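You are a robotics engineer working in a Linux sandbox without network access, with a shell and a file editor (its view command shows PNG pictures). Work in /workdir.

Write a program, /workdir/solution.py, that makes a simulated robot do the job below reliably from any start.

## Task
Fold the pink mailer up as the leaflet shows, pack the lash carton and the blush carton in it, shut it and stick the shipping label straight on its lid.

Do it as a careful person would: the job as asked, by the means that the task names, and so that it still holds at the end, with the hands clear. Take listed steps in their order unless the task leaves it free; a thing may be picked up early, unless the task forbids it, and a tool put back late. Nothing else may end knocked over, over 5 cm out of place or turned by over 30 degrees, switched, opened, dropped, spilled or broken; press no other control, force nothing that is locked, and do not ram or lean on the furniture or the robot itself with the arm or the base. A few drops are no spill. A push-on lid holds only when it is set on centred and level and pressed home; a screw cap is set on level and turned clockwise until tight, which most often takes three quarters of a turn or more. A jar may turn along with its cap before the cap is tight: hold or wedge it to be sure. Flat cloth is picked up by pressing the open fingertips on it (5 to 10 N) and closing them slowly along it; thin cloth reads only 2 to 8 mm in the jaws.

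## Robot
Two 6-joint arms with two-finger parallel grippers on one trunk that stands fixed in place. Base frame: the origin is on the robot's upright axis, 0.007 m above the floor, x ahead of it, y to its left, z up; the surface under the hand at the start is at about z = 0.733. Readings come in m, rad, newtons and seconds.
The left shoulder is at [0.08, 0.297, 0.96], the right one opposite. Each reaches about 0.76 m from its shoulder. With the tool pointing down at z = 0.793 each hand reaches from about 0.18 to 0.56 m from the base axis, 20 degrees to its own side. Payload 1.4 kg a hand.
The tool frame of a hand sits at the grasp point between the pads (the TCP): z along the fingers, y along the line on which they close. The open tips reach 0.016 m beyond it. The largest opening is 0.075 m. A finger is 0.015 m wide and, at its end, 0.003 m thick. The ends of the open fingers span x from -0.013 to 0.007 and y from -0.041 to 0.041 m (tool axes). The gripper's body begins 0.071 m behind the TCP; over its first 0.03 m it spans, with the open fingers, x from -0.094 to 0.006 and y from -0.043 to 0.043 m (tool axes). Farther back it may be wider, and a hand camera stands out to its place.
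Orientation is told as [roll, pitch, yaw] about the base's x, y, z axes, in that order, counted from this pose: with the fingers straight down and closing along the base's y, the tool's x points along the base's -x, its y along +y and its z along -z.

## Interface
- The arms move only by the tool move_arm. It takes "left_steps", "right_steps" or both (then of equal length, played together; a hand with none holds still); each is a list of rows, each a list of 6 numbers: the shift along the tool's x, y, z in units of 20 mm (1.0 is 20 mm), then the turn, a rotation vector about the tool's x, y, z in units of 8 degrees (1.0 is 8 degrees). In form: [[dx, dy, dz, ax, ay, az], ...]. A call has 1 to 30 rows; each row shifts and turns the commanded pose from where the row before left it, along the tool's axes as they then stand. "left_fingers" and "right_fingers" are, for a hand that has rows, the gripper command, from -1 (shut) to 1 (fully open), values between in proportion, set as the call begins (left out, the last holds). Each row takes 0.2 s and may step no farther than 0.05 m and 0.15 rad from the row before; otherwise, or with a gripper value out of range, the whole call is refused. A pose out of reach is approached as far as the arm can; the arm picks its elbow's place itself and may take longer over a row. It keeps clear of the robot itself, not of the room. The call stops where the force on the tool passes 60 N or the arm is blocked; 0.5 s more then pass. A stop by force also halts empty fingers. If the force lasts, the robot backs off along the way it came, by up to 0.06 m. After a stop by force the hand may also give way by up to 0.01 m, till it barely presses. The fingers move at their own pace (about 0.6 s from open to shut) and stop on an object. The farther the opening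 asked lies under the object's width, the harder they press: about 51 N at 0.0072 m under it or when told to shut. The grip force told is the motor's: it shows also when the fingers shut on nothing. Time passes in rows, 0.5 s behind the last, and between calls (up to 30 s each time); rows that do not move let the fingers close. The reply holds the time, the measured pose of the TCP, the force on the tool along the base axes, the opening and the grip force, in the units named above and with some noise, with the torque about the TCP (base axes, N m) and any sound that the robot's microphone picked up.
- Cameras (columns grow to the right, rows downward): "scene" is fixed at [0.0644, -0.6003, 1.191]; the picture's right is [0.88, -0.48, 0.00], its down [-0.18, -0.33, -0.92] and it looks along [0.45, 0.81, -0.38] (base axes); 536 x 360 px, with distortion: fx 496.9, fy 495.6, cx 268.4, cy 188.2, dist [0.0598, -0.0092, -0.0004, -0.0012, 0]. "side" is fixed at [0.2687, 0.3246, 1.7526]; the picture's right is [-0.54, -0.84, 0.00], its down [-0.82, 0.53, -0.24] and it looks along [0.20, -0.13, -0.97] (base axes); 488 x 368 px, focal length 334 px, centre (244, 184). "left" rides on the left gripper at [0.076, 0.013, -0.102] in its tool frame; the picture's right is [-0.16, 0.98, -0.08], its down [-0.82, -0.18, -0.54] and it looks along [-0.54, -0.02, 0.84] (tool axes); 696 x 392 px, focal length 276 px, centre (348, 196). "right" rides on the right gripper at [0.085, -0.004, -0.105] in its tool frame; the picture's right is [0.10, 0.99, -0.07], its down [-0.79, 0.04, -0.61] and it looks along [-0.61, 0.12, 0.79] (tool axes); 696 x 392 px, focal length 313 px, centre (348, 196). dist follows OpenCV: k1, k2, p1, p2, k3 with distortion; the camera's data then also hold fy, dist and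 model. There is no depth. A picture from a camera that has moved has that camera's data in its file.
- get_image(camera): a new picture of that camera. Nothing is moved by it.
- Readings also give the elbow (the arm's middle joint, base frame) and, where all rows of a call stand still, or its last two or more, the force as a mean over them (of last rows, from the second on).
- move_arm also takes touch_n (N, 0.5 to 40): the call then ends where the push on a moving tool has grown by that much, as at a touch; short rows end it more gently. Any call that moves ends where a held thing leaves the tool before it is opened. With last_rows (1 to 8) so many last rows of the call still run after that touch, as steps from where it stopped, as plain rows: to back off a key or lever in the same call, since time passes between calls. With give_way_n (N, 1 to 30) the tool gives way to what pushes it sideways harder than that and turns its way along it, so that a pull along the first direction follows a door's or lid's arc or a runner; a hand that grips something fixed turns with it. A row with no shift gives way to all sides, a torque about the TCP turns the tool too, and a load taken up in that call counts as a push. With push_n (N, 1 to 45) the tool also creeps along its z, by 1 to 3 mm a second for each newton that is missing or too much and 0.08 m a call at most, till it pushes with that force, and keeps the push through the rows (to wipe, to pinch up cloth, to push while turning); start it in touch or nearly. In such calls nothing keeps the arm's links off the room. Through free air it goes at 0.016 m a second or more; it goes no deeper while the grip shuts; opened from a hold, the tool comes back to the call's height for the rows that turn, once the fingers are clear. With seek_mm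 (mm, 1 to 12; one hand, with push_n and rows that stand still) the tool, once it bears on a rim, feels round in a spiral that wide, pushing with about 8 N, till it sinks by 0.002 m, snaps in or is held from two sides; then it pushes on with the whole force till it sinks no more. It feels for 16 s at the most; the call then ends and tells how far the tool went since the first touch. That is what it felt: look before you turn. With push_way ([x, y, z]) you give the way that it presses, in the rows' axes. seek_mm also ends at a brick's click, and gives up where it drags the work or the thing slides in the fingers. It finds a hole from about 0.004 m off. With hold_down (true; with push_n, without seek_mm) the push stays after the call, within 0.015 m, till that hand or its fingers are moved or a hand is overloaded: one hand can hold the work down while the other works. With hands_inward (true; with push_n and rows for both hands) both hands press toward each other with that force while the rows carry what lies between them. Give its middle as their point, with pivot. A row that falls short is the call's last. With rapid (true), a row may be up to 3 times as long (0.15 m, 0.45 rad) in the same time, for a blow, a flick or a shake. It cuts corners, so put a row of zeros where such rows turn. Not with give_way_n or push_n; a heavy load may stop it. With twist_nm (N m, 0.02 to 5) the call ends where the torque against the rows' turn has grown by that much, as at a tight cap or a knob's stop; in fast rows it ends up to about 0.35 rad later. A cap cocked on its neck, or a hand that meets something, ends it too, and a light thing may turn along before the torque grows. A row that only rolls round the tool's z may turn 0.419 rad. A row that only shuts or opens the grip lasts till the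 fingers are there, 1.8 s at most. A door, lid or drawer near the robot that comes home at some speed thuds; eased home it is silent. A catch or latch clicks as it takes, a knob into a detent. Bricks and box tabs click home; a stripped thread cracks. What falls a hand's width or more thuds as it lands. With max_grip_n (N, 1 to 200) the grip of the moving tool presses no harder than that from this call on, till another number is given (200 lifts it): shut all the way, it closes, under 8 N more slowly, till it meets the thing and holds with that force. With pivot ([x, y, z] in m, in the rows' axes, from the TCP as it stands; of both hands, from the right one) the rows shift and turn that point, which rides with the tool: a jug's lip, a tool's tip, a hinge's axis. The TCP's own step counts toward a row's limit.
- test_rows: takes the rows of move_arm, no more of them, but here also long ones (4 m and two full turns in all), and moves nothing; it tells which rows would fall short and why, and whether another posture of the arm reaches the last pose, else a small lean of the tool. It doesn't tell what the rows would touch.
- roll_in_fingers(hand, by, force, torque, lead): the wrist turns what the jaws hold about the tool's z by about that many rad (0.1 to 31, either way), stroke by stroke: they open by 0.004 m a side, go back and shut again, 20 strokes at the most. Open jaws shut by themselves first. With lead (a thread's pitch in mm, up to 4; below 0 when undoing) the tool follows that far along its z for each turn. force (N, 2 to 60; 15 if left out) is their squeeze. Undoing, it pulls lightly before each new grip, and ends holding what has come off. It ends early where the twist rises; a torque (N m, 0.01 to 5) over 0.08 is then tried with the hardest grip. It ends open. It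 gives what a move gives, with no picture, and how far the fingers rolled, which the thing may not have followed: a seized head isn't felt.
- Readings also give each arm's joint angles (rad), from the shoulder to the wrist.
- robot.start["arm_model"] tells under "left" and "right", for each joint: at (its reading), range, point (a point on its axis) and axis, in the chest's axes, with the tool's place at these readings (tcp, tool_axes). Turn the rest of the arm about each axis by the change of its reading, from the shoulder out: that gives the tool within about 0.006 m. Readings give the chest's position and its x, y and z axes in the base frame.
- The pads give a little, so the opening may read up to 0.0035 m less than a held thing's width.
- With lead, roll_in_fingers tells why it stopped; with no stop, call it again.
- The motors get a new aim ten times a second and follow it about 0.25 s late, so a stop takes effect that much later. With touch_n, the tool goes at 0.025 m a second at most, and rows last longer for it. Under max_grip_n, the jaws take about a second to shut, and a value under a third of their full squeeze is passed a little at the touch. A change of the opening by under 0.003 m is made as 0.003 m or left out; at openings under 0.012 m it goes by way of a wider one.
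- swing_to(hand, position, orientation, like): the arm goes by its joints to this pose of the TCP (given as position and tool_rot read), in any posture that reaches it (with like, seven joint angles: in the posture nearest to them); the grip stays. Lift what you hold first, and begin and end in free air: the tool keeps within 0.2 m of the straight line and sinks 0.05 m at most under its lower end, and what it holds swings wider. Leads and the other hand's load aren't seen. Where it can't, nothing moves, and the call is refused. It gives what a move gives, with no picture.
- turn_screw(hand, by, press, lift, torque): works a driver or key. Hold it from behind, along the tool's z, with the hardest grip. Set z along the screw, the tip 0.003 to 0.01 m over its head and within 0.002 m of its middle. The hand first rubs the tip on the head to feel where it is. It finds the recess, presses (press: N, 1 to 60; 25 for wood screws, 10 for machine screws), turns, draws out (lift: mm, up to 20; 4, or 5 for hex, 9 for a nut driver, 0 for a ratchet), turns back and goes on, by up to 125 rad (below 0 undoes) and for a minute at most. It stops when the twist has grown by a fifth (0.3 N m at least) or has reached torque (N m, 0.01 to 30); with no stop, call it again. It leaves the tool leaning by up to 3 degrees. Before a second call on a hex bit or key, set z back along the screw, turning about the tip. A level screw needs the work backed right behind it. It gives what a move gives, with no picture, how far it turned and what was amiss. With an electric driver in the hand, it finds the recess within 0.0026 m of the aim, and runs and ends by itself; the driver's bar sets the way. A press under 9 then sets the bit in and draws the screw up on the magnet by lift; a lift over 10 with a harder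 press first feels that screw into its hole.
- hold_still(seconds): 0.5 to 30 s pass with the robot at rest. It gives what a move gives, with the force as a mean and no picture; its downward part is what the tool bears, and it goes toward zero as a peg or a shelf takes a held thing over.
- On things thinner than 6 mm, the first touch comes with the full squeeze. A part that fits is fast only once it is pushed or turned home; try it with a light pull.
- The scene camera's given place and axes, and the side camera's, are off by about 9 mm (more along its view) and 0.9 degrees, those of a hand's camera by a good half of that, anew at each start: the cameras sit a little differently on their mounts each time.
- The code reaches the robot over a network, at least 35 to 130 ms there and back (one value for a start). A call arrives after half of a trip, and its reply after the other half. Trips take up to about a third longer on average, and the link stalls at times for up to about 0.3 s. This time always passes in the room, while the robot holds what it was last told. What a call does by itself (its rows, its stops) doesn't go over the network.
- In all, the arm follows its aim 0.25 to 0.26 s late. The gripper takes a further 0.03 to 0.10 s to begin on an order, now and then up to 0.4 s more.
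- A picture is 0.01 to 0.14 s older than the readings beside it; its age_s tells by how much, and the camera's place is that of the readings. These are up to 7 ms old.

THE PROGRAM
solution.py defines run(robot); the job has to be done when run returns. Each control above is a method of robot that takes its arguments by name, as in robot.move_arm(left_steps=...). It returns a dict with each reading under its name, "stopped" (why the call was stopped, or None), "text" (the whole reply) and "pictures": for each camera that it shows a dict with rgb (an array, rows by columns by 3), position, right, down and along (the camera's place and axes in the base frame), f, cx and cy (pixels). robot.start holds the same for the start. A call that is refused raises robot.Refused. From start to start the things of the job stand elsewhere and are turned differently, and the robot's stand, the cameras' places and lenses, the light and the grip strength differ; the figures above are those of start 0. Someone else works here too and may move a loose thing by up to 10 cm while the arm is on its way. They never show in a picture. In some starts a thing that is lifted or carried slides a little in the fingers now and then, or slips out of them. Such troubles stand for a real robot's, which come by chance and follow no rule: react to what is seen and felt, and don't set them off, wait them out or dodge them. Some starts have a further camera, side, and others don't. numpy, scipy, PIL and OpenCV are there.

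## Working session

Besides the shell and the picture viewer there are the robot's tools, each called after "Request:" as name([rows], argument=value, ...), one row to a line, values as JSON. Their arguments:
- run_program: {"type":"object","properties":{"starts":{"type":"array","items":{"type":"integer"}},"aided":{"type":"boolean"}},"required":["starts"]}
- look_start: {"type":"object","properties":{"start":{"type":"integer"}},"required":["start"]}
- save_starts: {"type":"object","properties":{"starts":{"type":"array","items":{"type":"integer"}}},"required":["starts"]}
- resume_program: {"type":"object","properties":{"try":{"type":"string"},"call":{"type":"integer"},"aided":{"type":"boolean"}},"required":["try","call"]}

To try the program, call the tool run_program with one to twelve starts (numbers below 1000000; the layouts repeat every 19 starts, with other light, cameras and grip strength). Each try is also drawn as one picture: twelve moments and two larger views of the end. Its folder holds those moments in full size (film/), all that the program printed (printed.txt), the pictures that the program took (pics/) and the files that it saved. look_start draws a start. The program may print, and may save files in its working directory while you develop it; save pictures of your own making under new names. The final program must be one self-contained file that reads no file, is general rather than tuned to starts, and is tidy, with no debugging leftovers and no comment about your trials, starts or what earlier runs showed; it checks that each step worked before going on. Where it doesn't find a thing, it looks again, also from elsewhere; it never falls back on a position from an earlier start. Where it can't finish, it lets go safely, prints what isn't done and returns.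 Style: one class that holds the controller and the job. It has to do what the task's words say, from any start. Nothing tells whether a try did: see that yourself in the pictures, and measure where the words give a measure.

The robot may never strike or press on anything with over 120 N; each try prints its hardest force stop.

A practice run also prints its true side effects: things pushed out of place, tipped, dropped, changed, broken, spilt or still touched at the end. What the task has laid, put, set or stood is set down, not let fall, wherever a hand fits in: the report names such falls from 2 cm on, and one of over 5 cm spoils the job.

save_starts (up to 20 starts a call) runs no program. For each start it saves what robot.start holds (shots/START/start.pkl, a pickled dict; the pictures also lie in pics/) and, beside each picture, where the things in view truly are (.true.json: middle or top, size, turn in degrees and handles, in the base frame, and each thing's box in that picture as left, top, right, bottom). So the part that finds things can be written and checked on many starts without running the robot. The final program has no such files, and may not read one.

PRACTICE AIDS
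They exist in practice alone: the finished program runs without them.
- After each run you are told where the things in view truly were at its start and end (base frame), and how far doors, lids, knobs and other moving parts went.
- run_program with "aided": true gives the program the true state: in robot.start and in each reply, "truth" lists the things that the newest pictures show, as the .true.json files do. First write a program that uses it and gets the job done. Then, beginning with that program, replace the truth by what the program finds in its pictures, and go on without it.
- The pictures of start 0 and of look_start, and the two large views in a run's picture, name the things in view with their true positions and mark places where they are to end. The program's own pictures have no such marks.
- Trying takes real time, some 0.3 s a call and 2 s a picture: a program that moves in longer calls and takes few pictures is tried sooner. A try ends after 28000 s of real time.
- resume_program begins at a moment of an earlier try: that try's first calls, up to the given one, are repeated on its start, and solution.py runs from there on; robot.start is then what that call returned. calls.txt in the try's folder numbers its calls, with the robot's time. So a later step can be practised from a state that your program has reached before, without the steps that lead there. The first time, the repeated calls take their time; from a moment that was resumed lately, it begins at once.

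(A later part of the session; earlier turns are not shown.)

Request:
resume_program(try="008_start9", call=23, aided=true)

```text
start 9: the program ran to its end; ended at 40 s after 7 calls; force stops 1, the hardest at 60 N; side effects: the hand isn't clear of order box; picture: runs/031_start9/film.png
truly, at the start (base frame, m): pink mailer middle [0.439, 0.037, 0.74], turned -90.0 degrees; lash carton middle [0.579, 0.375, 0.748], turned 176.0 degrees; pink mailer inside top [0.443, 0.037, 0.742], turned -90.0 degrees; blush carton middle [0.628, 0.262, 0.748], turned -131.0 degrees; shipping label middle [0.562, -0.211, 0.814], turned -124.0 degrees; pink mailer right front ear middle [0.353, -0.083, 0.74], turned to -0.0 degrees (shut 90.0, open 0.0); pink mailer right outer wall middle [0.44, -0.093, 0.74], turned to -0.0 degrees (shut 90.0, open 0.0); pink mailer right wall top middle [0.44, -0.128, 0.74], turned to 0.0 degrees (shut 90.0, open 0.0); pink mailer right inner wall middle [0.44, -0.162, 0.74], turned to 0.0 degrees (shut 90.0, open 0.0); pink mailer front wall middle [0.352, 0.037, 0.74], turned to 0.0 degrees (shut 90.0, open 0.0); pink mailer right back ear middle [0.526, -0.083, 0.74], turned to 0.0 degrees (shut 90.0, open 0.0); pink mailer back wall middle [0.528, 0.037, 0.74], turned to -0.0 degrees (shut 90.0, open 0.0); pink mailer left front ear middle [0.353, 0.157, 0.74], turned to -0.0 degrees (shut 90.0, open 0.0); label feeder middle [0.596, -0.234, 0.776], turned -124.0 degrees; pink mailer left outer wall middle [0.439, 0.167, 0.74], turned to -0.0 degrees (shut 90.0, open 0.0); pink mailer right lid wing middle [0.614, -0.073, 0.74], turned to 0.0 degrees (shut 90.0, open 0.0)
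truly, at the end (base frame, m): pink mailer middle [0.441, 0.038, 0.741], turned -90.0 degrees; lash carton middle [0.579, 0.375, 0.748], turned 176.0 degrees; pink mailer inside top [0.445, 0.038, 0.742], turned -90.0 degrees; blush carton middle [0.628, 0.262, 0.748], turned -131.0 degrees; shipping label middle [0.562, -0.211, 0.814], turned -124.0 degrees; pink mailer left front ear middle [0.353, 0.156, 0.748], turned to 17.1 degrees (shut 90.0, open 0.0); pink mailer back wall middle [0.529, 0.038, 0.741], turned to 0.0 degrees (shut 90.0, open 0.0); pink mailer left wall top middle [0.439, 0.203, 0.741], turned to 0.0 degrees (shut 90.0, open 0.0); pink mailer left outer wall middle [0.44, 0.168, 0.741], turned to 0.0 degrees (shut 90.0, open 0.0); pink mailer left inner wall middle [0.439, 0.237, 0.741], turned to 0.0 degrees (shut 90.0, open 0.0); pink mailer front wall middle [0.353, 0.037, 0.741], turned to 0.0 degrees (shut 90.0, open 0.0); pink mailer right outer wall middle [0.441, -0.092, 0.741], turned to 0.0 degrees (shut 90.0, open 0.0); pink mailer right back ear middle [0.528, -0.082, 0.741], turned to 0.0 degrees (shut 90.0, open 0.0); pink mailer left back ear middle [0.526, 0.158, 0.741], turned to 0.0 degrees (shut 90.0, open 0.0); pink mailer right front ear middle [0.355, -0.083, 0.741], turned to 0.0 degrees (shut 90.0, open 0.0); pink mailer right wall top middle [0.442, -0.127, 0.741], turned to -0.0 degrees (shut 90.0, open 0.0)
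truly, parts that move: pink mailer right front ear turns from 90 (shut) to 0 (open) degrees: -0 at the start, -0 to -0 on the way, 0 at the end; pink mailer right outer wall turns from 90 (shut) to 0 (open) degrees: -0 at the start, -0 to -0 on the way, 0 at the end; pink mailer right wall top turns from 90 (shut) to 0 (open) degrees: 0 at the start, 0 to 0 on the way, -0 at the end; pink mailer right inner wall turns from 90 (shut) to 0 (open) degrees: 0 at the start, 0 to 0 on the way, 0 at the end; pink mailer front wall turns from 90 (shut) to 0 (open) degrees: 0 at the start, 0 to 0 on the way, 0 at the end; pink mailer right back ear turns from 90 (shut) to 0 (open) degrees: 0 at the start, 0 to 0 on the way, 0 at the end; pink mailer back wall turns from 90 (shut) to 0 (open) degrees: -0 at the start, -0 to -0 on the way, 0 at the end; pink mailer left front ear turns from 90 (shut) to 0 (open) degrees: -0 at the start, -0 to 43.9 on the way, 17.1 at the end
```

```bash
cd /workdir && ./last.sh
```

```text
## runs/031_start9
resumed /workdir/runs/008_start9/state_23_cal.pkl
[26 31.1] hold r[ 6 14 -6] F[ 3 -3 34] w0.0 box[0 1 0] -0 
[28 35.7] V True l[-128 -87 38] F[-5 -1 2] w0.0 box[0 1 0] 0 lfe=44
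   ! 30 39.6 ['stops so far: 1, the hardest at 60 N', 'stopped in row 10 (left hand): the force on the tool passed its limit at 60 N (the readings are from after the stop); the commanded pose is now the measured one']
arc(length - 12, 3, 48, 1, -1, 15), arc(length - 14, 25, 48, 2, 1, 15),
                                            ^^^^^^^^^^^^^^^^^^^^^^^^^^^^^^^^^^^^^^^^^^^^^^^^^^^^^^^^^^^^^^^^^^^^^^^
                                            arc(length - depth, 42, 48, 1, 1, 15)]})
                                            ^^^^^^^^^^^^^^^^^^^^^^^^^^^^^^^^^^^^^^^^
  File "solution.py", line 372, in move
    self.send(stops, options if squeeze is None else dict(options, max_grip_n=squeeze))
    ~~~~~~~~~^^^^^^^^^^^^^^^^^^^^^^^^^^^^^^^^^^^^^^^^^^^^^^^^^^^^^^^^^^^^^^^^^^^^^^^^^^
  File "solution.py", line 392, in send
    raise RuntimeError(f"a move fell short ({self.reading['stopped'] or 'out of reach'})")
RuntimeError: a move fell short (stopped in row 10 (left hand): the force on the tool passed its limit at 60 N (the readings are from after the stop); the commanded pose is now the measured one)

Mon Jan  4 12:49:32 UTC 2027
```

```bash
cd /workdir && ls runs/031_start9/film && python3 - <<'E'
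from lib import *
L=pickle.load(open('runs/031_start9/log.pkl','rb'))
print(L[-1][2]['text'][:900])
j=MailerJob.__new__(MailerJob); j.__dict__.update(pickle.load(open('runs/008_start9/state_23_cal.pkl','rb'))[2]); j.reading=L[-1][2]
T=invert(j.box)@j.tip('left'); print(T[:3,3], np.round(T[:3,:3]*100))
print(j.errors['left'][:9]/DEG, j.errors['right'][:9]/DEG)
E
```

```text
00_22s.png
01_22s.png
02_31s.png
03_31s.png
04_31s.png
05_31s.png
06_37s.png
07_37s.png
08_37s.png
09_37s.png
10_40s.png
11_40s.png
time: 39.6
left_position: [0.3435, 0.1931, 0.7644]
left_tool_rot: [-0.869, -0.361, 0.283]
left_wrist_force: [-0.5, 1.5, 0.4]
left_torque: [0.02, 0.07, -0.02]
left_gripper_width: 0.03
left_finger_force: 0.0
left_joint angles: [-0.065, 0.527, 0.0, 2.62, -0.579, 0.801, 0.288]
left_elbow: [0.213, 0.3101, 1.188]
right_position: [0.4584, 0.0356, 0.7664]
right_tool_rot: [-0.048, -0.687, 1.417]
right_wrist_force: [0.1, -0.4, 1.2]
right_torque: [0.01, -0.05, 0.01]
right_gripper_width: 0.0
right_finger_force: 31.8
right_joint angles: [0.611, 0.859, 0.0, 1.573, 0.161, 1.133, -0.663]
right_elbow: [0.2399, -0.1742, 1.1321]
left joints allow a turn about the tool's z of: [2.443, -1.745]
chest position: [-0.0001, -0.0, 0.96]
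chest axes: [[1.0, -0.0001, 0.0], [0.0001, 1.0, 0.0], [0.0, 0.0, 1.0]]
stops so far: 1, the hardest at 60 N
stopped in row 10 (left hand): the force on the tool passed its limit at
[-145.   -88.5   14.9] [[ 30. -68.  67.]
 [-91.   0.  41.]
 [-29. -73. -62.]]
[ 0.1 -0.2  0.4  1.3  0.4  3.   0.1  0.7  0.3] [-0.3  0.3  0.1  1.9  0.2  0.7  0.1  0.7  0.2]
```

View /workdir/runs/031_start9/film.png

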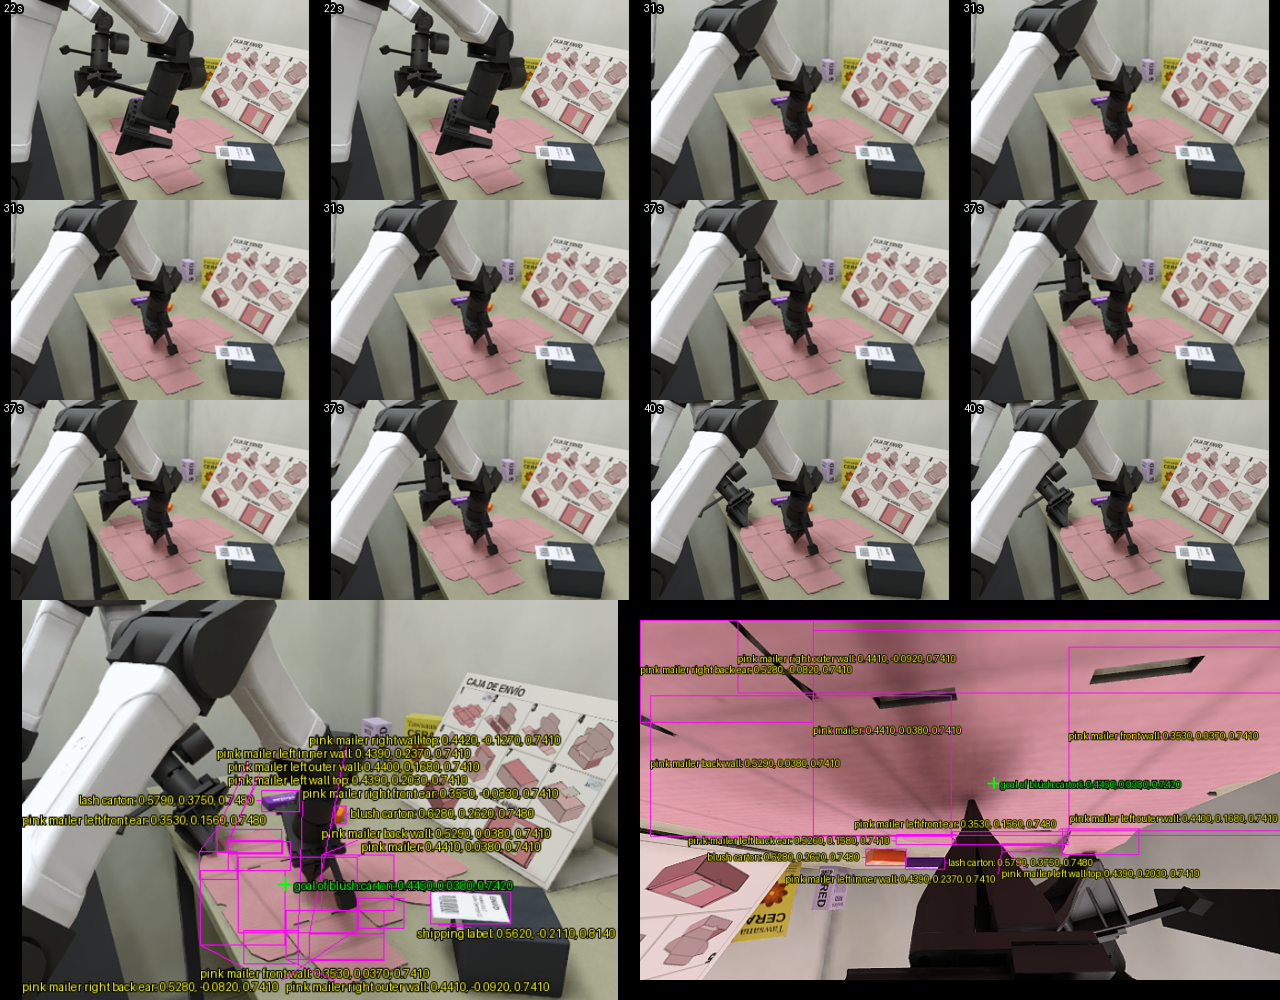

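```bash
cd /workdir && python3 - <<'E'
p='src/e_fold.py'; s=open(p).read()
a=s.index('        self.move(fingers={hand: 30}'); b=s.index('        status(self, "under"')
s=s[:a]+'''        self.move(fingers={hand: 30}, **{hand: [arc(length + 20, 16, 35, pad=15), arc(length + 12, 0, 48, pad=15, z=10)]})
        status(self, "before", hand)
        self.move(speed=60, **{hand: [arc(length - 10, 0, 48, 1, 0, 15, z=9)]})
        status(self, "in", hand)
        self.move(speed=80, **{hand: [arc(length - 14, 28, 48, 2, 1, 15), arc(length - depth, 42, 48, 1, 1, 15)]})
'''+s[b:]
open(p,'w').write(s)
p='dev/devlib.py'; s=open(p).read()
s=s.replace("except Exception: dprint(traceback.format_exc()[-900:])","except Exception: dprint(' <'.join(f'{f.name}:{f.lineno}' for f in traceback.extract_tb(sys.exc_info()[2])[:0:-1]),repr(sys.exc_info()[1])[:150])")
open(p,'w').write(s)
E
./build.sh dev/e10.py dev/chain.py
```

```text
(no output)
```

Request:
resume_program(try="008_start9", call=23, aided=true)

```text
start 9: the program ran to its end; ended at 37 s after 6 calls; force stops 0; side effects: order box is still touched; picture: runs/032_start9/film.png
truly, at the start (base frame, m): pink mailer middle [0.439, 0.037, 0.74], turned -90.0 degrees; lash carton middle [0.579, 0.375, 0.748], turned 176.0 degrees; pink mailer inside top [0.443, 0.037, 0.742], turned -90.0 degrees; blush carton middle [0.628, 0.262, 0.748], turned -131.0 degrees; shipping label middle [0.562, -0.211, 0.814], turned -124.0 degrees; pink mailer right front ear middle [0.353, -0.083, 0.74], turned to -0.0 degrees (shut 90.0, open 0.0); pink mailer right outer wall middle [0.44, -0.093, 0.74], turned to -0.0 degrees (shut 90.0, open 0.0); pink mailer right wall top middle [0.44, -0.128, 0.74],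 turned to 0.0 degrees (shut 90.0, open 0.0); pink mailer right inner wall middle [0.44, -0.162, 0.74], turned to 0.0 degrees (shut 90.0, open 0.0); pink mailer front wall middle [0.352, 0.037, 0.74], turned to 0.0 degrees (shut 90.0, open 0.0); pink mailer right back ear middle [0.526, -0.083, 0.74], turned to 0.0 degrees (shut 90.0, open 0.0); pink mailer back wall middle [0.528, 0.037, 0.74], turned to -0.0 degrees (shut 90.0, open 0.0); pink mailer left front ear middle [0.353, 0.157, 0.74], turned to -0.0 degrees (shut 90.0, open 0.0); label feeder middle [0.596, -0.234, 0.776], turned -124.0 degrees; pink mailer left outer wall middle [0.439, 0.167, 0.74], turned to -0.0 degrees (shut 90.0, open 0.0); pink mailer right lid wing middle [0.614, -0.073, 0.74], turned to 0.0 degrees (shut 90.0, open 0.0)
truly, at the end (base frame, m): pink mailer middle [0.44, 0.037, 0.74], turned -90.0 degrees; lash carton middle [0.579, 0.375, 0.748], turned 176.0 degrees; pink mailer inside top [0.444, 0.037, 0.742], turned -90.0 degrees; blush carton middle [0.628, 0.262, 0.748], turned -131.0 degrees; shipping label middle [0.562, -0.211, 0.814], turned -124.0 degrees; pink mailer left front ear middle [0.353, 0.155, 0.745], turned to 10.6 degrees (shut 90.0, open 0.0); pink mailer back wall middle [0.529, 0.037, 0.741], turned to 0.0 degrees (shut 90.0, open 0.0); pink mailer left wall top middle [0.439, 0.202, 0.741], turned to 0.0 degrees (shut 90.0, open 0.0); pink mailer left outer wall middle [0.439, 0.167, 0.741], turned to 0.0 degrees (shut 90.0, open 0.0); pink mailer left inner wall middle [0.439, 0.236, 0.741], turned to -0.0 degrees (shut 90.0, open 0.0); pink mailer front wall middle [0.353, 0.036, 0.74], turned to -0.0 degrees (shut 90.0, open 0.0); pink mailer right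 outer wall middle [0.442, -0.093, 0.741], turned to 0.0 degrees (shut 90.0, open 0.0); pink mailer right back ear middle [0.528, -0.083, 0.741], turned to 0.0 degrees (shut 90.0, open 0.0); pink mailer right front ear middle [0.355, -0.084, 0.741], turned to 0.0 degrees (shut 90.0, open 0.0); pink mailer right wall top middle [0.442, -0.128, 0.741], turned to -0.0 degrees (shut 90.0, open 0.0); pink mailer left back ear middle [0.526, 0.157, 0.741], turned to 0.0 degrees (shut 90.0, open 0.0)
truly, parts that move: pink mailer right front ear turns from 90 (shut) to 0 (open) degrees: -0 at the start, -0 to -0 on the way, 0 at the end; pink mailer right outer wall turns from 90 (shut) to 0 (open) degrees: -0 at the start, -0 to -0 on the way, 0 at the end; pink mailer right wall top turns from 90 (shut) to 0 (open) degrees: 0 at the start, 0 to 0 on the way, -0 at the end; pink mailer right inner wall turns from 90 (shut) to 0 (open) degrees: 0 at the start, 0 to 0 on the way, 0 at the end; pink mailer front wall turns from 90 (shut) to 0 (open) degrees: 0 at the start, 0 to 0 on the way, -0 at the end; pink mailer right back ear turns from 90 (shut) to 0 (open) degrees: 0 at the start, 0 to 0 on the way, 0 at the end; pink mailer back wall turns from 90 (shut) to 0 (open) degrees: -0 at the start, -0 to -0 on the way, 0 at the end; pink mailer left front ear turns from 90 (shut) to 0 (open) degrees: -0 at the start, -0 to 10.6 on the way, 10.6 at the end
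```

```bash
cd /workdir && ./last.sh
```

```text
## runs/032_start9
resumed /workdir/runs/008_start9/state_23_cal.pkl
[26 31.1] hold r[ 6 13 -6] F[ 3 -3 31] w0.0 box[0 1 0] -0 
[28 35.7] V False l[-113 -85 36] F[-1 -1 -0] w0.0 box[0 1 0] -0 lfe=11
start_wall:632 <front0:764 <experiment:774 RuntimeError('no ear')
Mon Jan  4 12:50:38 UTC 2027
```

```bash
cd /workdir && python3 - <<'E'
p='src/e_fold.py'; s=open(p).read()
a=s.index('        if not self.prise("left"'); b=s.index('        place = self.place_of("left")')
s=s[:a]+'''        for _ in range(4):
            if self.prise("left", self.by_edge("left", -95, way * 82, 0.2 * (way > 0)), 52):
                if self.pinch("left", self.by_edge("left", -95, way * 90, pitch), 52):
                    break
        else:
            raise RuntimeError("no ear")
'''+s[b:]
open(p,'w').write(s)
E
./build.sh dev/e10.py dev/chain.py
```

```text
(no output)
```

Request:
resume_program(try="008_start9", call=23, aided=true)

```text
start 9: the program ran to its end; ended at 55 s after 17 calls; force stops 0; side effects: order box is still touched; order box front is still touched; picture: runs/033_start9/film.png
truly, at the start (base frame, m): pink mailer middle [0.439, 0.037, 0.74], turned -90.0 degrees; lash carton middle [0.579, 0.375, 0.748], turned 176.0 degrees; pink mailer inside top [0.443, 0.037, 0.742], turned -90.0 degrees; blush carton middle [0.628, 0.262, 0.748], turned -131.0 degrees; shipping label middle [0.562, -0.211, 0.814], turned -124.0 degrees; pink mailer right front ear middle [0.353, -0.083, 0.74], turned to -0.0 degrees (shut 90.0, open 0.0); pink mailer right outer wall middle [0.44, -0.093, 0.74], turned to -0.0 degrees (shut 90.0, open 0.0); pink mailer right wall top middle [0.44, -0.128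, 0.74], turned to 0.0 degrees (shut 90.0, open 0.0); pink mailer right inner wall middle [0.44, -0.162, 0.74], turned to 0.0 degrees (shut 90.0, open 0.0); pink mailer front wall middle [0.352, 0.037, 0.74], turned to 0.0 degrees (shut 90.0, open 0.0); pink mailer right back ear middle [0.526, -0.083, 0.74], turned to 0.0 degrees (shut 90.0, open 0.0); pink mailer back wall middle [0.528, 0.037, 0.74], turned to -0.0 degrees (shut 90.0, open 0.0); pink mailer left front ear middle [0.353, 0.157, 0.74], turned to -0.0 degrees (shut 90.0, open 0.0); label feeder middle [0.596, -0.234, 0.776], turned -124.0 degrees; pink mailer left outer wall middle [0.439, 0.167, 0.74], turned to -0.0 degrees (shut 90.0, open 0.0); pink mailer right lid wing middle [0.614, -0.073, 0.74], turned to 0.0 degrees (shut 90.0, open 0.0)
truly, at the end (base frame, m): pink mailer middle [0.444, 0.038, 0.74], turned -91.0 degrees; lash carton middle [0.579, 0.375, 0.748], turned 176.0 degrees; pink mailer inside top [0.448, 0.038, 0.742], turned -91.0 degrees; blush carton middle [0.628, 0.262, 0.748], turned -131.0 degrees; shipping label middle [0.562, -0.211, 0.814], turned -124.0 degrees; pink mailer front wall middle [0.371, 0.039, 0.767], turned to 58.4 degrees (shut 90.0, open 0.0); pink mailer back wall middle [0.532, 0.037, 0.74], turned to 0.0 degrees (shut 90.0, open 0.0); pink mailer left front ear middle [0.382, 0.156, 0.772], turned to 24.1 degrees (shut 90.0, open 0.0); pink mailer right outer wall middle [0.443, -0.092, 0.741], turned to 0.1 degrees (shut 90.0, open 0.0); pink mailer right back ear middle [0.529, -0.083, 0.741], turned to 0.1 degrees (shut 90.0, open 0.0); pink mailer right front ear middle [0.37, -0.081, 0.766], turned to 0.0 degrees (shut 90.0, open 0.0); pink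 mailer left outer wall middle [0.446, 0.168, 0.741], turned to 0.0 degrees (shut 90.0, open 0.0); pink mailer right wall top middle [0.442, -0.127, 0.741], turned to -0.0 degrees (shut 90.0, open 0.0); pink mailer left back ear middle [0.532, 0.157, 0.741], turned to 0.0 degrees (shut 90.0, open 0.0); pink mailer lid middle [0.619, 0.036, 0.741], turned to 0.0 degrees (shut 90.0, open 0.0); pink mailer left wall top middle [0.446, 0.203, 0.741], turned to 0.0 degrees (shut 90.0, open 0.0)
truly, parts that move: pink mailer right front ear turns from 90 (shut) to 0 (open) degrees: -0 at the start, -0 to -0 on the way, 0 at the end; pink mailer right outer wall turns from 90 (shut) to 0 (open) degrees: -0 at the start, -0 to 0.1 on the way, 0.1 at the end; pink mailer right wall top turns from 90 (shut) to 0 (open) degrees: 0 at the start, 0 to 0 on the way, -0 at the end; pink mailer right inner wall turns from 90 (shut) to 0 (open) degrees: 0 at the start, 0 to 0 on the way, 0 at the end; pink mailer front wall turns from 90 (shut) to 0 (open) degrees: 0 at the start, 0 to 58.4 on the way, 58.4 at the end; pink mailer right back ear turns from 90 (shut) to 0 (open) degrees: 0 at the start, 0 to 0.1 on the way, 0.1 at the end; pink mailer back wall turns from 90 (shut) to 0 (open) degrees: -0 at the start, -0 to -0 on the way, 0 at the end; pink mailer left front ear turns from 90 (shut) to 0 (open) degrees: -0 at the start, -0 to 44.6 on the way, 24.1 at the end
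```

```bash
cd /workdir && ./last.sh
```

```text
## runs/033_start9
resumed /workdir/runs/008_start9/state_23_cal.pkl
[26 31.1] hold r[ 7 14 -6] F[ 3 -4 31] w0.0 box[0 1 0] -0 
[28 35.6] V True l[-129 -85 39] F[-6 -2 2] w0.0 box[0 1 0] 0 lfe=45
[30 39.3] before l[-148 -90 21] F[-0 -1 1] w30.0 box[0 1 0] 0 lfe=18
[31 40.4] in l[-126 -90 21] F[ 1 -2 4] w30.0 box[0 1 0] 0 lfe=18
[32 41.4] under l[-104 -92 28] F[-2 -0 0] w30.1 box[0 1 0] 0 lfe=39
[33 42.4] grip l[-113 -90 19] F[ 0 -2 5] w2.2 box[1 2 0] 0 lfe=42
[34 44.8] 50 l[-114 -63 40] F[ 0 -6 -0] w2.1 box[0 3 0] -0 fw=50 lfe=42
[35 46.2] 22 l[-113 -79 31] F[-2 2 0] w2.1 box[0 3 0] -0 fw=23 lfe=41
[37 47.8] seen box[0 3 0] -0 fw=22 lfe=24
== state 37 front0
[39 54.4] 45 l[-25 -85 34] F[ 0 -1 -7] w0.0 box[-1 2 0] -1 fw=51 lfe=24
   ! 40 55.4 ['left hand out of reach, approached as far as the arm can: row 2 (row 2: the arm would meet the other arm; short by 0.012 m and 0.035 rad)']
send:392 <move:372 <fold_front_wall:649 <experiment:778 RuntimeError('a move fell short (out of reach)')
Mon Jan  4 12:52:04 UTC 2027
```

```bash
cd /workdir && ls dev && cat > dev/e12.py <<'E'
def experiment(j,tag):
    rng=np.random.default_rng(1); out=[]
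    for k in range(8):
        j.move(speed=250,**{h:[j.stand_by(h)] for h in SIDE})
        while 1:
            R=j.near('right',(0,0,90),slant(rng.uniform(10,50),rng.uniform(-10,80)),slant(90,rng.uniform(-190,-40)))
            if arm_joints('right',R[0]@pose(-TIP))[1]>.1: break
        j.move(speed=250,right=[R]); n=0
        while n<45:
            rot=aimed(slant(rng.uniform(0,55),rng.uniform(-10,100)),slant(90,rng.uniform(-200,-20)))
            end=rng.normal(0,25,3)+[20,0,100]; d=unit(rng.normal(0,.5,3)+[-1,-.2,.2])
            A=j.box@pose(end+d*200,rot)@pose(-TIP); P=[pose(j.box[:3,:3]@(-d*8*i))@A for i in range(26)]
            if min(arm_joints('left',p)[1] for p in P)<.06 or min(body_gap(arm_frames('left',arm_joints('left',p)[0])) for p in P[::5])<5: continue
            rows=[]; a=j.aim['left']
            for p in P: s=invert(a)@p; rows.append(np.r_[s[:3,3]/20,to_rotvec(s[:3,:3])/(8*DEG)].tolist()); a=p
            r=j.robot.test_rows(left_steps=rows); n+=1
            out.append((j.aim['right'],j.read_tool('right'),P,r['text']))
    pickle.dump(out,open('guard.pkl','wb'))
    for o in out[:4]: dprint(o[3][:500])
E
./build.sh dev/e12.py
```

```text
base0.py
chain.py
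devlib.py
e1.py
e10.py
e11.py
e2.py
e3.py
e4.py
e5.py
e6.py
e7.py
e8.py
e9.py
kin.py
none.py
vis0.py
```

Request:
resume_program(try="008_start9", call=23, aided=true)

```text
start 9: the program ran to its end; ended at 92 s after 376 calls; force stops 0; side effects: none; picture: runs/034_start9/film.png
truly, at the start (base frame, m): pink mailer middle [0.439, 0.037, 0.74], turned -90.0 degrees; lash carton middle [0.579, 0.375, 0.748], turned 176.0 degrees; pink mailer inside top [0.443, 0.037, 0.742], turned -90.0 degrees; blush carton middle [0.628, 0.262, 0.748], turned -131.0 degrees; shipping label middle [0.562, -0.211, 0.814], turned -124.0 degrees; pink mailer right front ear middle [0.353, -0.083, 0.74], turned to -0.0 degrees (shut 90.0, open 0.0); pink mailer right outer wall middle [0.44, -0.093, 0.74], turned to -0.0 degrees (shut 90.0, open 0.0); pink mailer right wall top middle [0.44, -0.128, 0.74], turned to 0.0 degrees (shut 90.0, open 0.0); pink mailer right inner wall middle [0.44, -0.162, 0.74], turned to 0.0 degrees (shut 90.0, open 0.0); pink mailer front wall middle [0.352, 0.037, 0.74], turned to 0.0 degrees (shut 90.0, open 0.0); pink mailer right back ear middle [0.526, -0.083, 0.74], turned to 0.0 degrees (shut 90.0, open 0.0); pink mailer back wall middle [0.528, 0.037, 0.74], turned to -0.0 degrees (shut 90.0, open 0.0); pink mailer left front ear middle [0.353, 0.157, 0.74], turned to -0.0 degrees (shut 90.0, open 0.0); label feeder middle [0.596, -0.234, 0.776], turned -124.0 degrees; pink mailer left outer wall middle [0.439, 0.167, 0.74], turned to -0.0 degrees (shut 90.0, open 0.0); pink mailer right lid wing middle [0.614, -0.073, 0.74], turned to 0.0 degrees (shut 90.0, open 0.0)
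truly, at the end (base frame, m): pink mailer middle [0.439, 0.037, 0.74], turned -90.0 degrees; lash carton middle [0.579, 0.375, 0.748], turned 176.0 degrees; pink mailer inside top [0.443, 0.037, 0.742], turned -90.0 degrees; blush carton middle [0.628, 0.262, 0.748], turned -131.0 degrees; shipping label middle [0.562, -0.211, 0.814], turned -124.0 degrees; pink mailer front wall middle [0.352, 0.037, 0.74], turned to 0.0 degrees (shut 90.0, open 0.0); pink mailer back wall middle [0.528, 0.037, 0.74], turned to -0.0 degrees (shut 90.0, open 0.0); pink mailer right outer wall middle [0.44, -0.093, 0.74], turned to -0.0 degrees (shut 90.0, open 0.0); pink mailer right front ear middle [0.353, -0.083, 0.74], turned to -0.0 degrees (shut 90.0, open 0.0); pink mailer left outer wall middle [0.439, 0.167, 0.74], turned to -0.0 degrees (shut 90.0, open 0.0); pink mailer right back ear middle [0.526, -0.083, 0.74], turned to 0.0 degrees (shut 90.0, open 0.0); pink mailer left front ear middle [0.353, 0.157, 0.74], turned to -0.0 degrees (shut 90.0, open 0.0); pink mailer right wall top middle [0.44, -0.128, 0.74], turned to 0.0 degrees (shut 90.0, open 0.0); pink mailer left back ear middle [0.526, 0.157, 0.74], turned to 0.0 degrees (shut 90.0, open 0.0); pink mailer left inner wall middle [0.439, 0.236, 0.74], turned to 0.0 degrees (shut 90.0, open 0.0); pink mailer left wall top middle [0.439, 0.202, 0.74], turned to 0.0 degrees (shut 90.0, open 0.0)
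truly, parts that move: pink mailer right front ear turns from 90 (shut) to 0 (open) degrees: -0 at the start, -0 to -0 on the way, -0 at the end; pink mailer right outer wall turns from 90 (shut) to 0 (open) degrees: -0 at the start, -0 to -0 on the way, -0 at the end; pink mailer right wall top turns from 90 (shut) to 0 (open) degrees: 0 at the start, 0 to 0 on the way, 0 at the end; pink mailer right inner wall turns from 90 (shut) to 0 (open) degrees: 0 at the start, 0 to 0 on the way, 0 at the end; pink mailer front wall turns from 90 (shut) to 0 (open) degrees: 0 at the start, 0 to 0 on the way, 0 at the end; pink mailer right back ear turns from 90 (shut) to 0 (open) degrees: 0 at the start, 0 to 0 on the way, 0 at the end; pink mailer back wall turns from 90 (shut) to 0 (open) degrees: -0 at the start, -0 to -0 on the way, -0 at the end; pink mailer left front ear turns from 90 (shut) to 0 (open) degrees: -0 at the start, -0 to -0 on the way, -0 at the end
```

```bash
cd /workdir && ./last.sh
```

```text
## runs/034_start9
resumed /workdir/runs/008_start9/state_23_cal.pkl
left hand would fall short: row 24, 25, 26 (row 24: the arm would meet the other arm; short by 0.008 m and 0.0 rad; no clear posture reaches the last pose from here; it does with the tool turned by [-0.209, 0.017, -0.14] rad about the base axes)
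left hand would fall short: row 2, 3, 4, 5, 6, 7, 8, 9, 10, 11, 12, 13, 14, 15, 16, 17, 18, 19, 20, 21, 22, 23, 24, 25, 26 (row 2: the arm would meet the other arm; short by 0.01 m and 0.017 rad; no clear posture reaches the last pose from here; it does with the tool turned by [-0.262, 0.436, -0.122] rad about the base axes)
left hand would fall short: row 21, 22, 23, 24, 25, 26 (row 21: the arm would meet the other arm; short by 0.008 m and 0.0 rad; no clear posture reaches the last pose from here; it does with the tool turned by [-0.244, -0.087, -0.035] rad about the base axes)
left hand would fall short: row 1, 2, 3, 4, 5, 6, 7, 8, 9, 10, 11, 12, 13, 14, 15, 16, 17, 18, 19, 20, 21, 22, 23, 24, 25, 26 (row 1: the arm would meet the other arm; short by 0.017 m and 0.105 rad; another posture of the arm reaches the last pose)
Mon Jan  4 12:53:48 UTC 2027
```

```bash
cd /workdir && cat > t12.py <<'E'
from lib import *
import re
O=pickle.load(open('runs/034_start9/guard.pkl','rb')); H=[]; FREE=[]
fr=lambda h,T: arm_frames(h,arm_joints(h,T)[0])
for aim,rd,P,t in O:
    m=re.search(r'\(row (\d+): the arm would meet the other arm; short by ([\d.]+)',t)
    if m and int(m[1])>2:
        k=int(m[1])-1; H.append((fr('left',between(P[k-1],P[k],.5)),fr('right',rd)))
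    elif 'short' not in t: FREE.append((fr('left',P[-1]),fr('right',rd)))
print(len(H),len(FREE))
names=sum([[n]*len(r) for n,(f,r) in zip('fing fin slB slF slM wrist cam stalk j5 j4 fore'.split(),SHAPE)],[])
from collections import defaultdict
G=defaultdict(list)
for L,R in H:
    a,b=arm_balls(L),arm_balls(R); d=np.linalg.norm(a[:,None,:3]-b[:,:3],axis=2)-a[:,None,3]-b[:,3]; i,k=np.unravel_index(d.argmin(),d.shape)
    G['-'.join(sorted((names[i],names[k])))].append(d.min())
if __name__=='__main__':
  for k,v in sorted(G.items()): print(k,len(v),np.percentile(v,[0,50,100]).round())
  print(np.sort([ball_gap(arm_balls(L),arm_balls(R)) for L,R in FREE]).round())
E
python3 t12.py
```

```text
210 122
cam-cam 1 [-18. -18. -18.]
cam-fing 1 [-11. -11. -11.]
cam-j5 5 [-19. -16.  -3.]
cam-slB 1 [-13. -13. -13.]
cam-slM 1 [-10. -10. -10.]
cam-stalk 2 [-16. -11.  -5.]
cam-wrist 10 [-23. -17. -11.]
fin-fin 1 [-11. -11. -11.]
fin-fing 3 [-18. -14. -13.]
fin-j5 2 [4. 5. 7.]
fin-slB 4 [-14. -10.  -7.]
fin-slF 9 [-12.  -8.   3.]
fin-slM 6 [-11.  -8.  -2.]
fin-stalk 1 [-6. -6. -6.]
fin-wrist 4 [-13. -12. -10.]
fing-fing 4 [-23. -19.  -5.]
fing-slB 7 [-16. -14.  -9.]
fing-slF 5 [-18. -16.  -5.]
fing-slM 7 [-17.  -9.  -6.]
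fing-stalk 1 [-6. -6. -6.]
fore-j5 2 [-9. -4.  1.]
j4-j5 14 [-6.  2. 15.]
j4-slB 2 [ 1.  6. 10.]
j5-j5 24 [-9.  2. 12.]
j5-slB 10 [-9. -5.  4.]
j5-slF 4 [-1.  2.  6.]
j5-slM 2 [2. 2. 2.]
j5-wrist 2 [-2. -1.  0.]
slB-slB 5 [-19. -14.  -6.]
slB-slF 12 [-18.  -9.   0.]
slB-slM 7 [-19. -14.   4.]
slB-stalk 1 [2. 2. 2.]
slB-wrist 28 [-36. -15.   3.]
slF-slF 3 [-5. -3.  4.]
slF-slM 7 [-18. -11.  -4.]
slF-stalk 1 [-9. -9. -9.]
slF-wrist 4 [-24. -17.  -3.]
slM-slM 2 [-16. -16. -15.]
slM-stalk 1 [-12. -12. -12.]
slM-wrist 2 [-24. -17. -11.]
stalk-wrist 2 [-29. -27. -26.]
[-27. -27. -26. -25. -25. -23. -22. -22. -21. -21. -20. -19. -19. -19. -19. -19. -18. -18. -18. -17. -17. -17. -17. -17. -17. -16. -16. -16. -15. -15. -15. -15. -15. -15. -14. -14. -14. -14. -14. -14. -14. -13. -13.
 -13. -13. -13. -13. -13. -12. -12. -12. -11. -11. -11. -11. -11. -11. -11. -11. -11. -10. -10. -10. -10. -10. -10.  -9.  -9.  -9.  -9.  -9.  -9.  -9.  -8.  -8.  -7.  -7.  -7.  -7.  -6.  -6.  -5.  -5.  -5.  -4.  -4.
  -4.  -4.  -4.  -2.  -2.  -1.  -1.  -0.  -0.   1.   1.   2.   2.   3.   3.   4.   4.   4.   4.   5.   5.   5.   6.   7.   7.   8.   8.  16.  18.  18.  19.  23.  25.  32.  40.  51.]
```

```bash
cd /workdir && cat > t13.py <<'E'
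from lib import *
names=sum([[n]*len(r) for n,(f,r) in zip('fing fin slB slF slM wrist cam stalk j5 j4 fore'.split(),SHAPE)],[])
fr=lambda h,T: arm_frames(h,arm_joints(h,T)[0])
def gap(L,R):
    a,b=arm_balls(fr('left',L)),arm_balls(fr('right',R)); d=np.linalg.norm(a[:,None,:3]-b[:,:3],axis=2)-a[:,None,3]-b[:,3]; i,k=np.unravel_index(d.argmin(),d.shape); return round(d.min()),names[i],names[k]
if __name__=='__main__':
  j,V,L=replay('runs/033_start9')
  prev=pickle.loads(L[-2][3])['aim']; a=prev['left']
  for r in L[-1][1]['left_steps']:
    a=a@nudge(np.array(r)*([20]*3+[8*DEG]*3)); print(carry(invert(j.box),a[:3,3]),gap(a,j.read_tool('right')),gap(a,prev['right']))
  print(gap(j.read_tool('left'),j.read_tool('right')),carry(invert(j.box),prev['right'][:3,3]))
E
python3 t13.py
```

```text
[-15.3 -68.8  74.7] (36, 'fing', 'slM') (-3, 'slB', 'j4')
[-16.6 -57.3  71.9] (29, 'fin', 'slM') (-13, 'slB', 'j4')
[-17.6 -49.3  65. ] (20, 'j5', 'j4') (-17, 'slB', 'j4')
(57, 'j5', 'j4') [ 81.9 -58.8 -91.5]
```

```bash
cd /workdir && python3 - <<'E'
p='rep.py'; s=open(p).read()
s=s.replace("""            s.play(.2,to)
""","""            g=S.ball_gap(*[S.arm_balls(S.arm_frames(h,to.get(h,s.cmd[h]))) for h in S.SIDE])
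            if g<12: s.touch['GHOST']=max(s.touch.get('GHOST',0),12-g)
            s.play(.2,to)
""")
open(p,'w').write(s)
p='src/e_fold.py'; s=open(p).read()
s=s.replace('(-22, -56.5 - radius, -2)), slant(40, 90), (-1, 0, 0)','(-36, -56.5 - radius, -2)), slant(42, 68), (-1, 0, 0)')
open(p,'w').write(s)
E
./build.sh dev/e10.py dev/chain.py && python3 rep.py n=9 | grep -E "GHOST|GUARD|seen"
```

```text
[14 21.0] seen box[-0 0 -0] 0 fw=19 lfe=17 | R.tip>floor:13 L.fing>left_front_ear:1 L.tip>left_front_ear:0
[21 36.3] seen box[ 0 1 -0] -0 fw=77 lfe=17 | 
[33 54.2] seen box[-1 0 -0] -0 bw=12 fw=77 lbe=17 lfe=17 | R.tip>floor:17 L.tip>left_back_ear:1
[45 85.6] seen box[ 9 -8 0] 4 bw=77 fw=77 lbe=17 lfe=17 llw=6 | L.tip>lid:9 R.tip>right_inner:16 L.tip>left_wing:9 L.fing>left_wing:1
```

Request:
resume_program(try="033_start9", call=37, aided=true)

```text
start 9: the program ran to its end; ended at 54 s after 2 calls; force stops 1, the hardest at 60 N; side effects: the hand isn't clear of order box; picture: runs/035_start9/film.png
truly, at the start (base frame, m): pink mailer middle [0.439, 0.037, 0.74], turned -90.0 degrees; lash carton middle [0.579, 0.375, 0.748], turned 176.0 degrees; pink mailer inside top [0.443, 0.037, 0.742], turned -90.0 degrees; blush carton middle [0.628, 0.262, 0.748], turned -131.0 degrees; shipping label middle [0.562, -0.211, 0.814], turned -124.0 degrees; pink mailer right front ear middle [0.353, -0.083, 0.74], turned to -0.0 degrees (shut 90.0, open 0.0); pink mailer right outer wall middle [0.44, -0.093, 0.74], turned to -0.0 degrees (shut 90.0, open 0.0); pink mailer right wall top middle [0.44, -0.128, 0.74], turned to 0.0 degrees (shut 90.0, open 0.0); pink mailer right inner wall middle [0.44, -0.162, 0.74], turned to 0.0 degrees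 (shut 90.0, open 0.0); pink mailer front wall middle [0.352, 0.037, 0.74], turned to 0.0 degrees (shut 90.0, open 0.0); pink mailer right back ear middle [0.526, -0.083, 0.74], turned to 0.0 degrees (shut 90.0, open 0.0); pink mailer back wall middle [0.528, 0.037, 0.74], turned to -0.0 degrees (shut 90.0, open 0.0); pink mailer left front ear middle [0.353, 0.157, 0.74], turned to -0.0 degrees (shut 90.0, open 0.0); label feeder middle [0.596, -0.234, 0.776], turned -124.0 degrees; pink mailer left outer wall middle [0.439, 0.167, 0.74], turned to -0.0 degrees (shut 90.0, open 0.0); pink mailer right lid wing middle [0.614, -0.073, 0.74], turned to 0.0 degrees (shut 90.0, open 0.0)
truly, at the end (base frame, m): pink mailer middle [0.443, 0.039, 0.741], turned -90.0 degrees; lash carton middle [0.579, 0.375, 0.748], turned 176.0 degrees; pink mailer inside top [0.447, 0.039, 0.742], turned -90.0 degrees; blush carton middle [0.628, 0.262, 0.748], turned -131.0 degrees; shipping label middle [0.562, -0.211, 0.814], turned -124.0 degrees; pink mailer front wall middle [0.357, 0.039, 0.752], turned to 21.8 degrees (shut 90.0, open 0.0); pink mailer back wall middle [0.531, 0.038, 0.741], turned to -0.0 degrees (shut 90.0, open 0.0); pink mailer left front ear middle [0.362, 0.156, 0.761], turned to 24.1 degrees (shut 90.0, open 0.0); pink mailer right outer wall middle [0.443, -0.091, 0.741], turned to 0.1 degrees (shut 90.0, open 0.0); pink mailer right back ear middle [0.529, -0.081, 0.741], turned to 0.1 degrees (shut 90.0, open 0.0); pink mailer left outer wall middle [0.443, 0.169, 0.741], turned to 0.0 degrees (shut 90.0, open 0.0); pink mailer right front ear middle [0.358, -0.081, 0.752], turned to 0.0 degrees (shut 90.0, open 0.0); pink mailer left back ear middle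 [0.53, 0.158, 0.741], turned to 0.0 degrees (shut 90.0, open 0.0); pink mailer right wall top middle [0.443, -0.126, 0.741], turned to -0.0 degrees (shut 90.0, open 0.0); pink mailer lid middle [0.617, 0.038, 0.741], turned to -0.0 degrees (shut 90.0, open 0.0); pink mailer left wall top middle [0.443, 0.203, 0.741], turned to 0.0 degrees (shut 90.0, open 0.0)
truly, parts that move: pink mailer right front ear turns from 90 (shut) to 0 (open) degrees: -0 at the start, -0 to -0 on the way, 0 at the end; pink mailer right outer wall turns from 90 (shut) to 0 (open) degrees: -0 at the start, -0 to 0.1 on the way, 0.1 at the end; pink mailer right wall top turns from 90 (shut) to 0 (open) degrees: 0 at the start, 0 to 0 on the way, -0 at the end; pink mailer right inner wall turns from 90 (shut) to 0 (open) degrees: 0 at the start, 0 to 0 on the way, 0 at the end; pink mailer front wall turns from 90 (shut) to 0 (open) degrees: 0 at the start, 0 to 49.6 on the way, 21.8 at the end; pink mailer right back ear turns from 90 (shut) to 0 (open) degrees: 0 at the start, 0 to 0.1 on the way, 0.1 at the end; pink mailer back wall turns from 90 (shut) to 0 (open) degrees: -0 at the start, -0 to -0 on the way, -0 at the end; pink mailer left front ear turns from 90 (shut) to 0 (open) degrees: -0 at the start, -0 to 44.6 on the way, 24.1 at the end
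```

```bash
cd /workdir && ./last.sh
```

```text
## runs/035_start9
resumed /workdir/runs/033_start9/state_37_front0.pkl
   ! 39 54.0 ['stops so far: 1, the hardest at 60 N', 'stopped in row 3 (left hand): the force on the tool passed its limit at 60 N (the readings are from after the stop); the commanded pose is now the measured one']
send:392 <move:372 <fold_front_wall:648 <experiment:778 RuntimeError('a move fell short (stopped in row 3 (left hand): the force on the tool passed its limit at 60 N (the readings are from after the stop); 
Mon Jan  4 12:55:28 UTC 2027
```

```bash
cd /workdir && cat > t14.py <<'E'
from lib import *
import sys
for run in sys.argv[1:]:
  j,V,L=replay(run)
  a=pickle.loads(L[-2][3])['aim']['left']; B=invert(j.box)
  for r in L[-1][1]['left_steps']:
    a=a@nudge(np.array(r)*([20]*3+[8*DEG]*3)); print(carry(B@true_tool('left',arm_joints('left',a)[0],j.errors['left']),TIP).round(),end=' ')
  print('\nafter',carry(B,j.tip('left')[:3,3]),j.force('left'),j.reading['time'],j.reading['left_joint angles'])
  F=arm_frames('left',j.read_joints('left')); J=joint_torques(F,j.tip('left')[:3,3],np.eye(3)); C=J.T@(J/STIFFNESS[:,None]); w,v=np.linalg.eigh(B[:3,:3]@C@B[:3,:3].T); print(np.round(w*10),np.round(v*100))
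  print('right',j.force('right'),carry(B,j.tip('right')[:3,3]))
  j.reading=L[-2][2]; print('before',carry(B,j.tip('left')[:3,3]),j.force('left'),j.reading['time'])
E
python3 t14.py runs/035_start9 runs/031_start9
```

```text
[ -36. -122.    5.] [ -36. -109.    4.] [-34. -88.  19.] [-32. -79.  40.] [-34. -70.  55.] 
after [ -36.  -121.9    9.1] [-0.5 -0.6  0.2] 54.0 [1.038, 0.497, 0.0, 2.601, -0.625, 1.99, -0.82]
[ 4. 44. 64.] [[-16. -50. -85.]
 [-66.  70. -28.]
 [ 73.  52. -44.]]
right [ 0.3 -1.1  1. ] [-1.  21.1  9.1]
before [ -35.2 -135.9    7.6] [-0.7 -0.2  3.1] 52.9
[-157.  -83.   34.] [-156.  -85.   32.] [-155.  -86.   30.] [-155.  -87.   28.] [-154.  -89.   26.] [-153.  -90.   24.] [-151.  -90.   19.] [-149.  -90.   14.] [-124.  -92.   12.] [-114.  -93.   30.] [-101.  -92.   31.] 
after [-145.   -88.5   14.9] [-0.5  1.5  0.4] 39.6 [-0.065, 0.527, 0.0, 2.62, -0.579, 0.801, 0.288]
[ 5. 38. 55.] [[ 67. -64. -38.]
 [ 38. -14.  91.]
 [-64. -76.  15.]]
right [ 0.1 -0.4  1.2] [-0.6 22.3  8.9]
before [-157.1  -83.1   34.7] [ 6.2 -2.4 -1.5] 37.1
```

```bash
cd /workdir && cat > dev/e13.py <<'E'
def experiment(j,tag):
    j.move(speed=250,**{h:[j.stand_by(h)] for h in SIDE})
    for lean,z,sp,press in ((42,20,150,0),(42,9,150,0),(42,5,150,0),(42,3,40,0),(42,3,150,0),(20,1,150,1),(20,1,40,1),(0,0,150,2),(-30,2,150,2)):
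        P=lambda x,z,f=0: j.near('left',(x,-120,z),slant(lean,10),push=(0,0,-f))
        try:
            j.move(fingers={'left':0},left=[P(-230,40),P(-230,z+4),P(-230,z,press)]); status(j,f'{lean} {z} {sp} a','left')
            j.move(speed=sp,left=[P(-175,z,press)]); status(j,'   b','left')
        except RuntimeError as e: status(j,'   STOP','left')
        j.move(left=[P(-200,40)])
E
./build.sh dev/e13.py
```

```text
(no output)
```

Request:
resume_program(try="008_start9", call=23, aided=true)

```text
start 9: the program ran to its end; ended at 62 s after 28 calls; force stops 0; side effects: none; picture: runs/036_start9/film.png
truly, at the start (base frame, m): pink mailer middle [0.439, 0.037, 0.74], turned -90.0 degrees; lash carton middle [0.579, 0.375, 0.748], turned 176.0 degrees; pink mailer inside top [0.443, 0.037, 0.742], turned -90.0 degrees; blush carton middle [0.628, 0.262, 0.748], turned -131.0 degrees; shipping label middle [0.562, -0.211, 0.814], turned -124.0 degrees; pink mailer right front ear middle [0.353, -0.083, 0.74], turned to -0.0 degrees (shut 90.0, open 0.0); pink mailer right outer wall middle [0.44, -0.093, 0.74], turned to -0.0 degrees (shut 90.0, open 0.0); pink mailer right wall top middle [0.44, -0.128, 0.74], turned to 0.0 degrees (shut 90.0, open 0.0); pink mailer right inner wall middle [0.44, -0.162, 0.74], turned to 0.0 degrees (shut 90.0, open 0.0); pink mailer front wall middle [0.352, 0.037, 0.74], turned to 0.0 degrees (shut 90.0, open 0.0); pink mailer right back ear middle [0.526, -0.083, 0.74], turned to 0.0 degrees (shut 90.0, open 0.0); pink mailer back wall middle [0.528, 0.037, 0.74], turned to -0.0 degrees (shut 90.0, open 0.0); pink mailer left front ear middle [0.353, 0.157, 0.74], turned to -0.0 degrees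 (shut 90.0, open 0.0); label feeder middle [0.596, -0.234, 0.776], turned -124.0 degrees; pink mailer left outer wall middle [0.439, 0.167, 0.74], turned to -0.0 degrees (shut 90.0, open 0.0); pink mailer right lid wing middle [0.614, -0.073, 0.74], turned to 0.0 degrees (shut 90.0, open 0.0)
truly, at the end (base frame, m): pink mailer middle [0.439, 0.037, 0.74], turned -90.0 degrees; lash carton middle [0.579, 0.375, 0.748], turned 176.0 degrees; pink mailer inside top [0.443, 0.037, 0.742], turned -90.0 degrees; blush carton middle [0.628, 0.262, 0.748], turned -131.0 degrees; shipping label middle [0.562, -0.211, 0.814], turned -124.0 degrees; pink mailer left front ear middle [0.353, 0.157, 0.74], turned to -0.0 degrees (shut 90.0, open 0.0); pink mailer left inner wall middle [0.439, 0.236, 0.74], turned to 0.0 degrees (shut 90.0, open 0.0); pink mailer left wall top middle [0.439, 0.202, 0.74], turned to 0.0 degrees (shut 90.0, open 0.0); pink mailer left outer wall middle [0.439, 0.167, 0.74], turned to -0.0 degrees (shut 90.0, open 0.0); pink mailer right inner wall middle [0.44, -0.162, 0.74], turned to 0.0 degrees (shut 90.0, open 0.0); pink mailer front wall middle [0.352, 0.037, 0.74], turned to 0.0 degrees (shut 90.0, open 0.0); pink mailer right wall top middle [0.44, -0.128, 0.74], turned to 0.0 degrees (shut 90.0, open 0.0); pink mailer right front ear middle [0.353, -0.083, 0.74], turned to -0.0 degrees (shut 90.0, open 0.0); pink mailer right outer wall middle [0.44, -0.093, 0.74], turned to -0.0 degrees (shut 90.0, open 0.0); pink mailer left back ear middle [0.526, 0.157, 0.74], turned to 0.0 degrees (shut 90.0, open 0.0); pink mailer right back ear middle [0.526, -0.083, 0.74], turned to 0.0 degrees (shut 90.0, open 0.0)
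truly, parts that move: pink mailer right front ear turns from 90 (shut) to 0 (open) degrees: -0 at the start, -0 to -0 on the way, -0 at the end; pink mailer right outer wall turns from 90 (shut) to 0 (open) degrees: -0 at the start, -0 to -0 on the way, -0 at the end; pink mailer right wall top turns from 90 (shut) to 0 (open) degrees: 0 at the start, 0 to 0 on the way, 0 at the end; pink mailer right inner wall turns from 90 (shut) to 0 (open) degrees: 0 at the start, 0 to 0 on the way, 0 at the end; pink mailer front wall turns from 90 (shut) to 0 (open) degrees: 0 at the start, 0 to 0 on the way, 0 at the end; pink mailer right back ear turns from 90 (shut) to 0 (open) degrees: 0 at the start, 0 to 0 on the way, 0 at the end; pink mailer back wall turns from 90 (shut) to 0 (open) degrees: -0 at the start, -0 to -0 on the way, -0 at the end; pink mailer left front ear turns from 90 (shut) to 0 (open) degrees: -0 at the start, -0 to -0 on the way, -0 at the end
```

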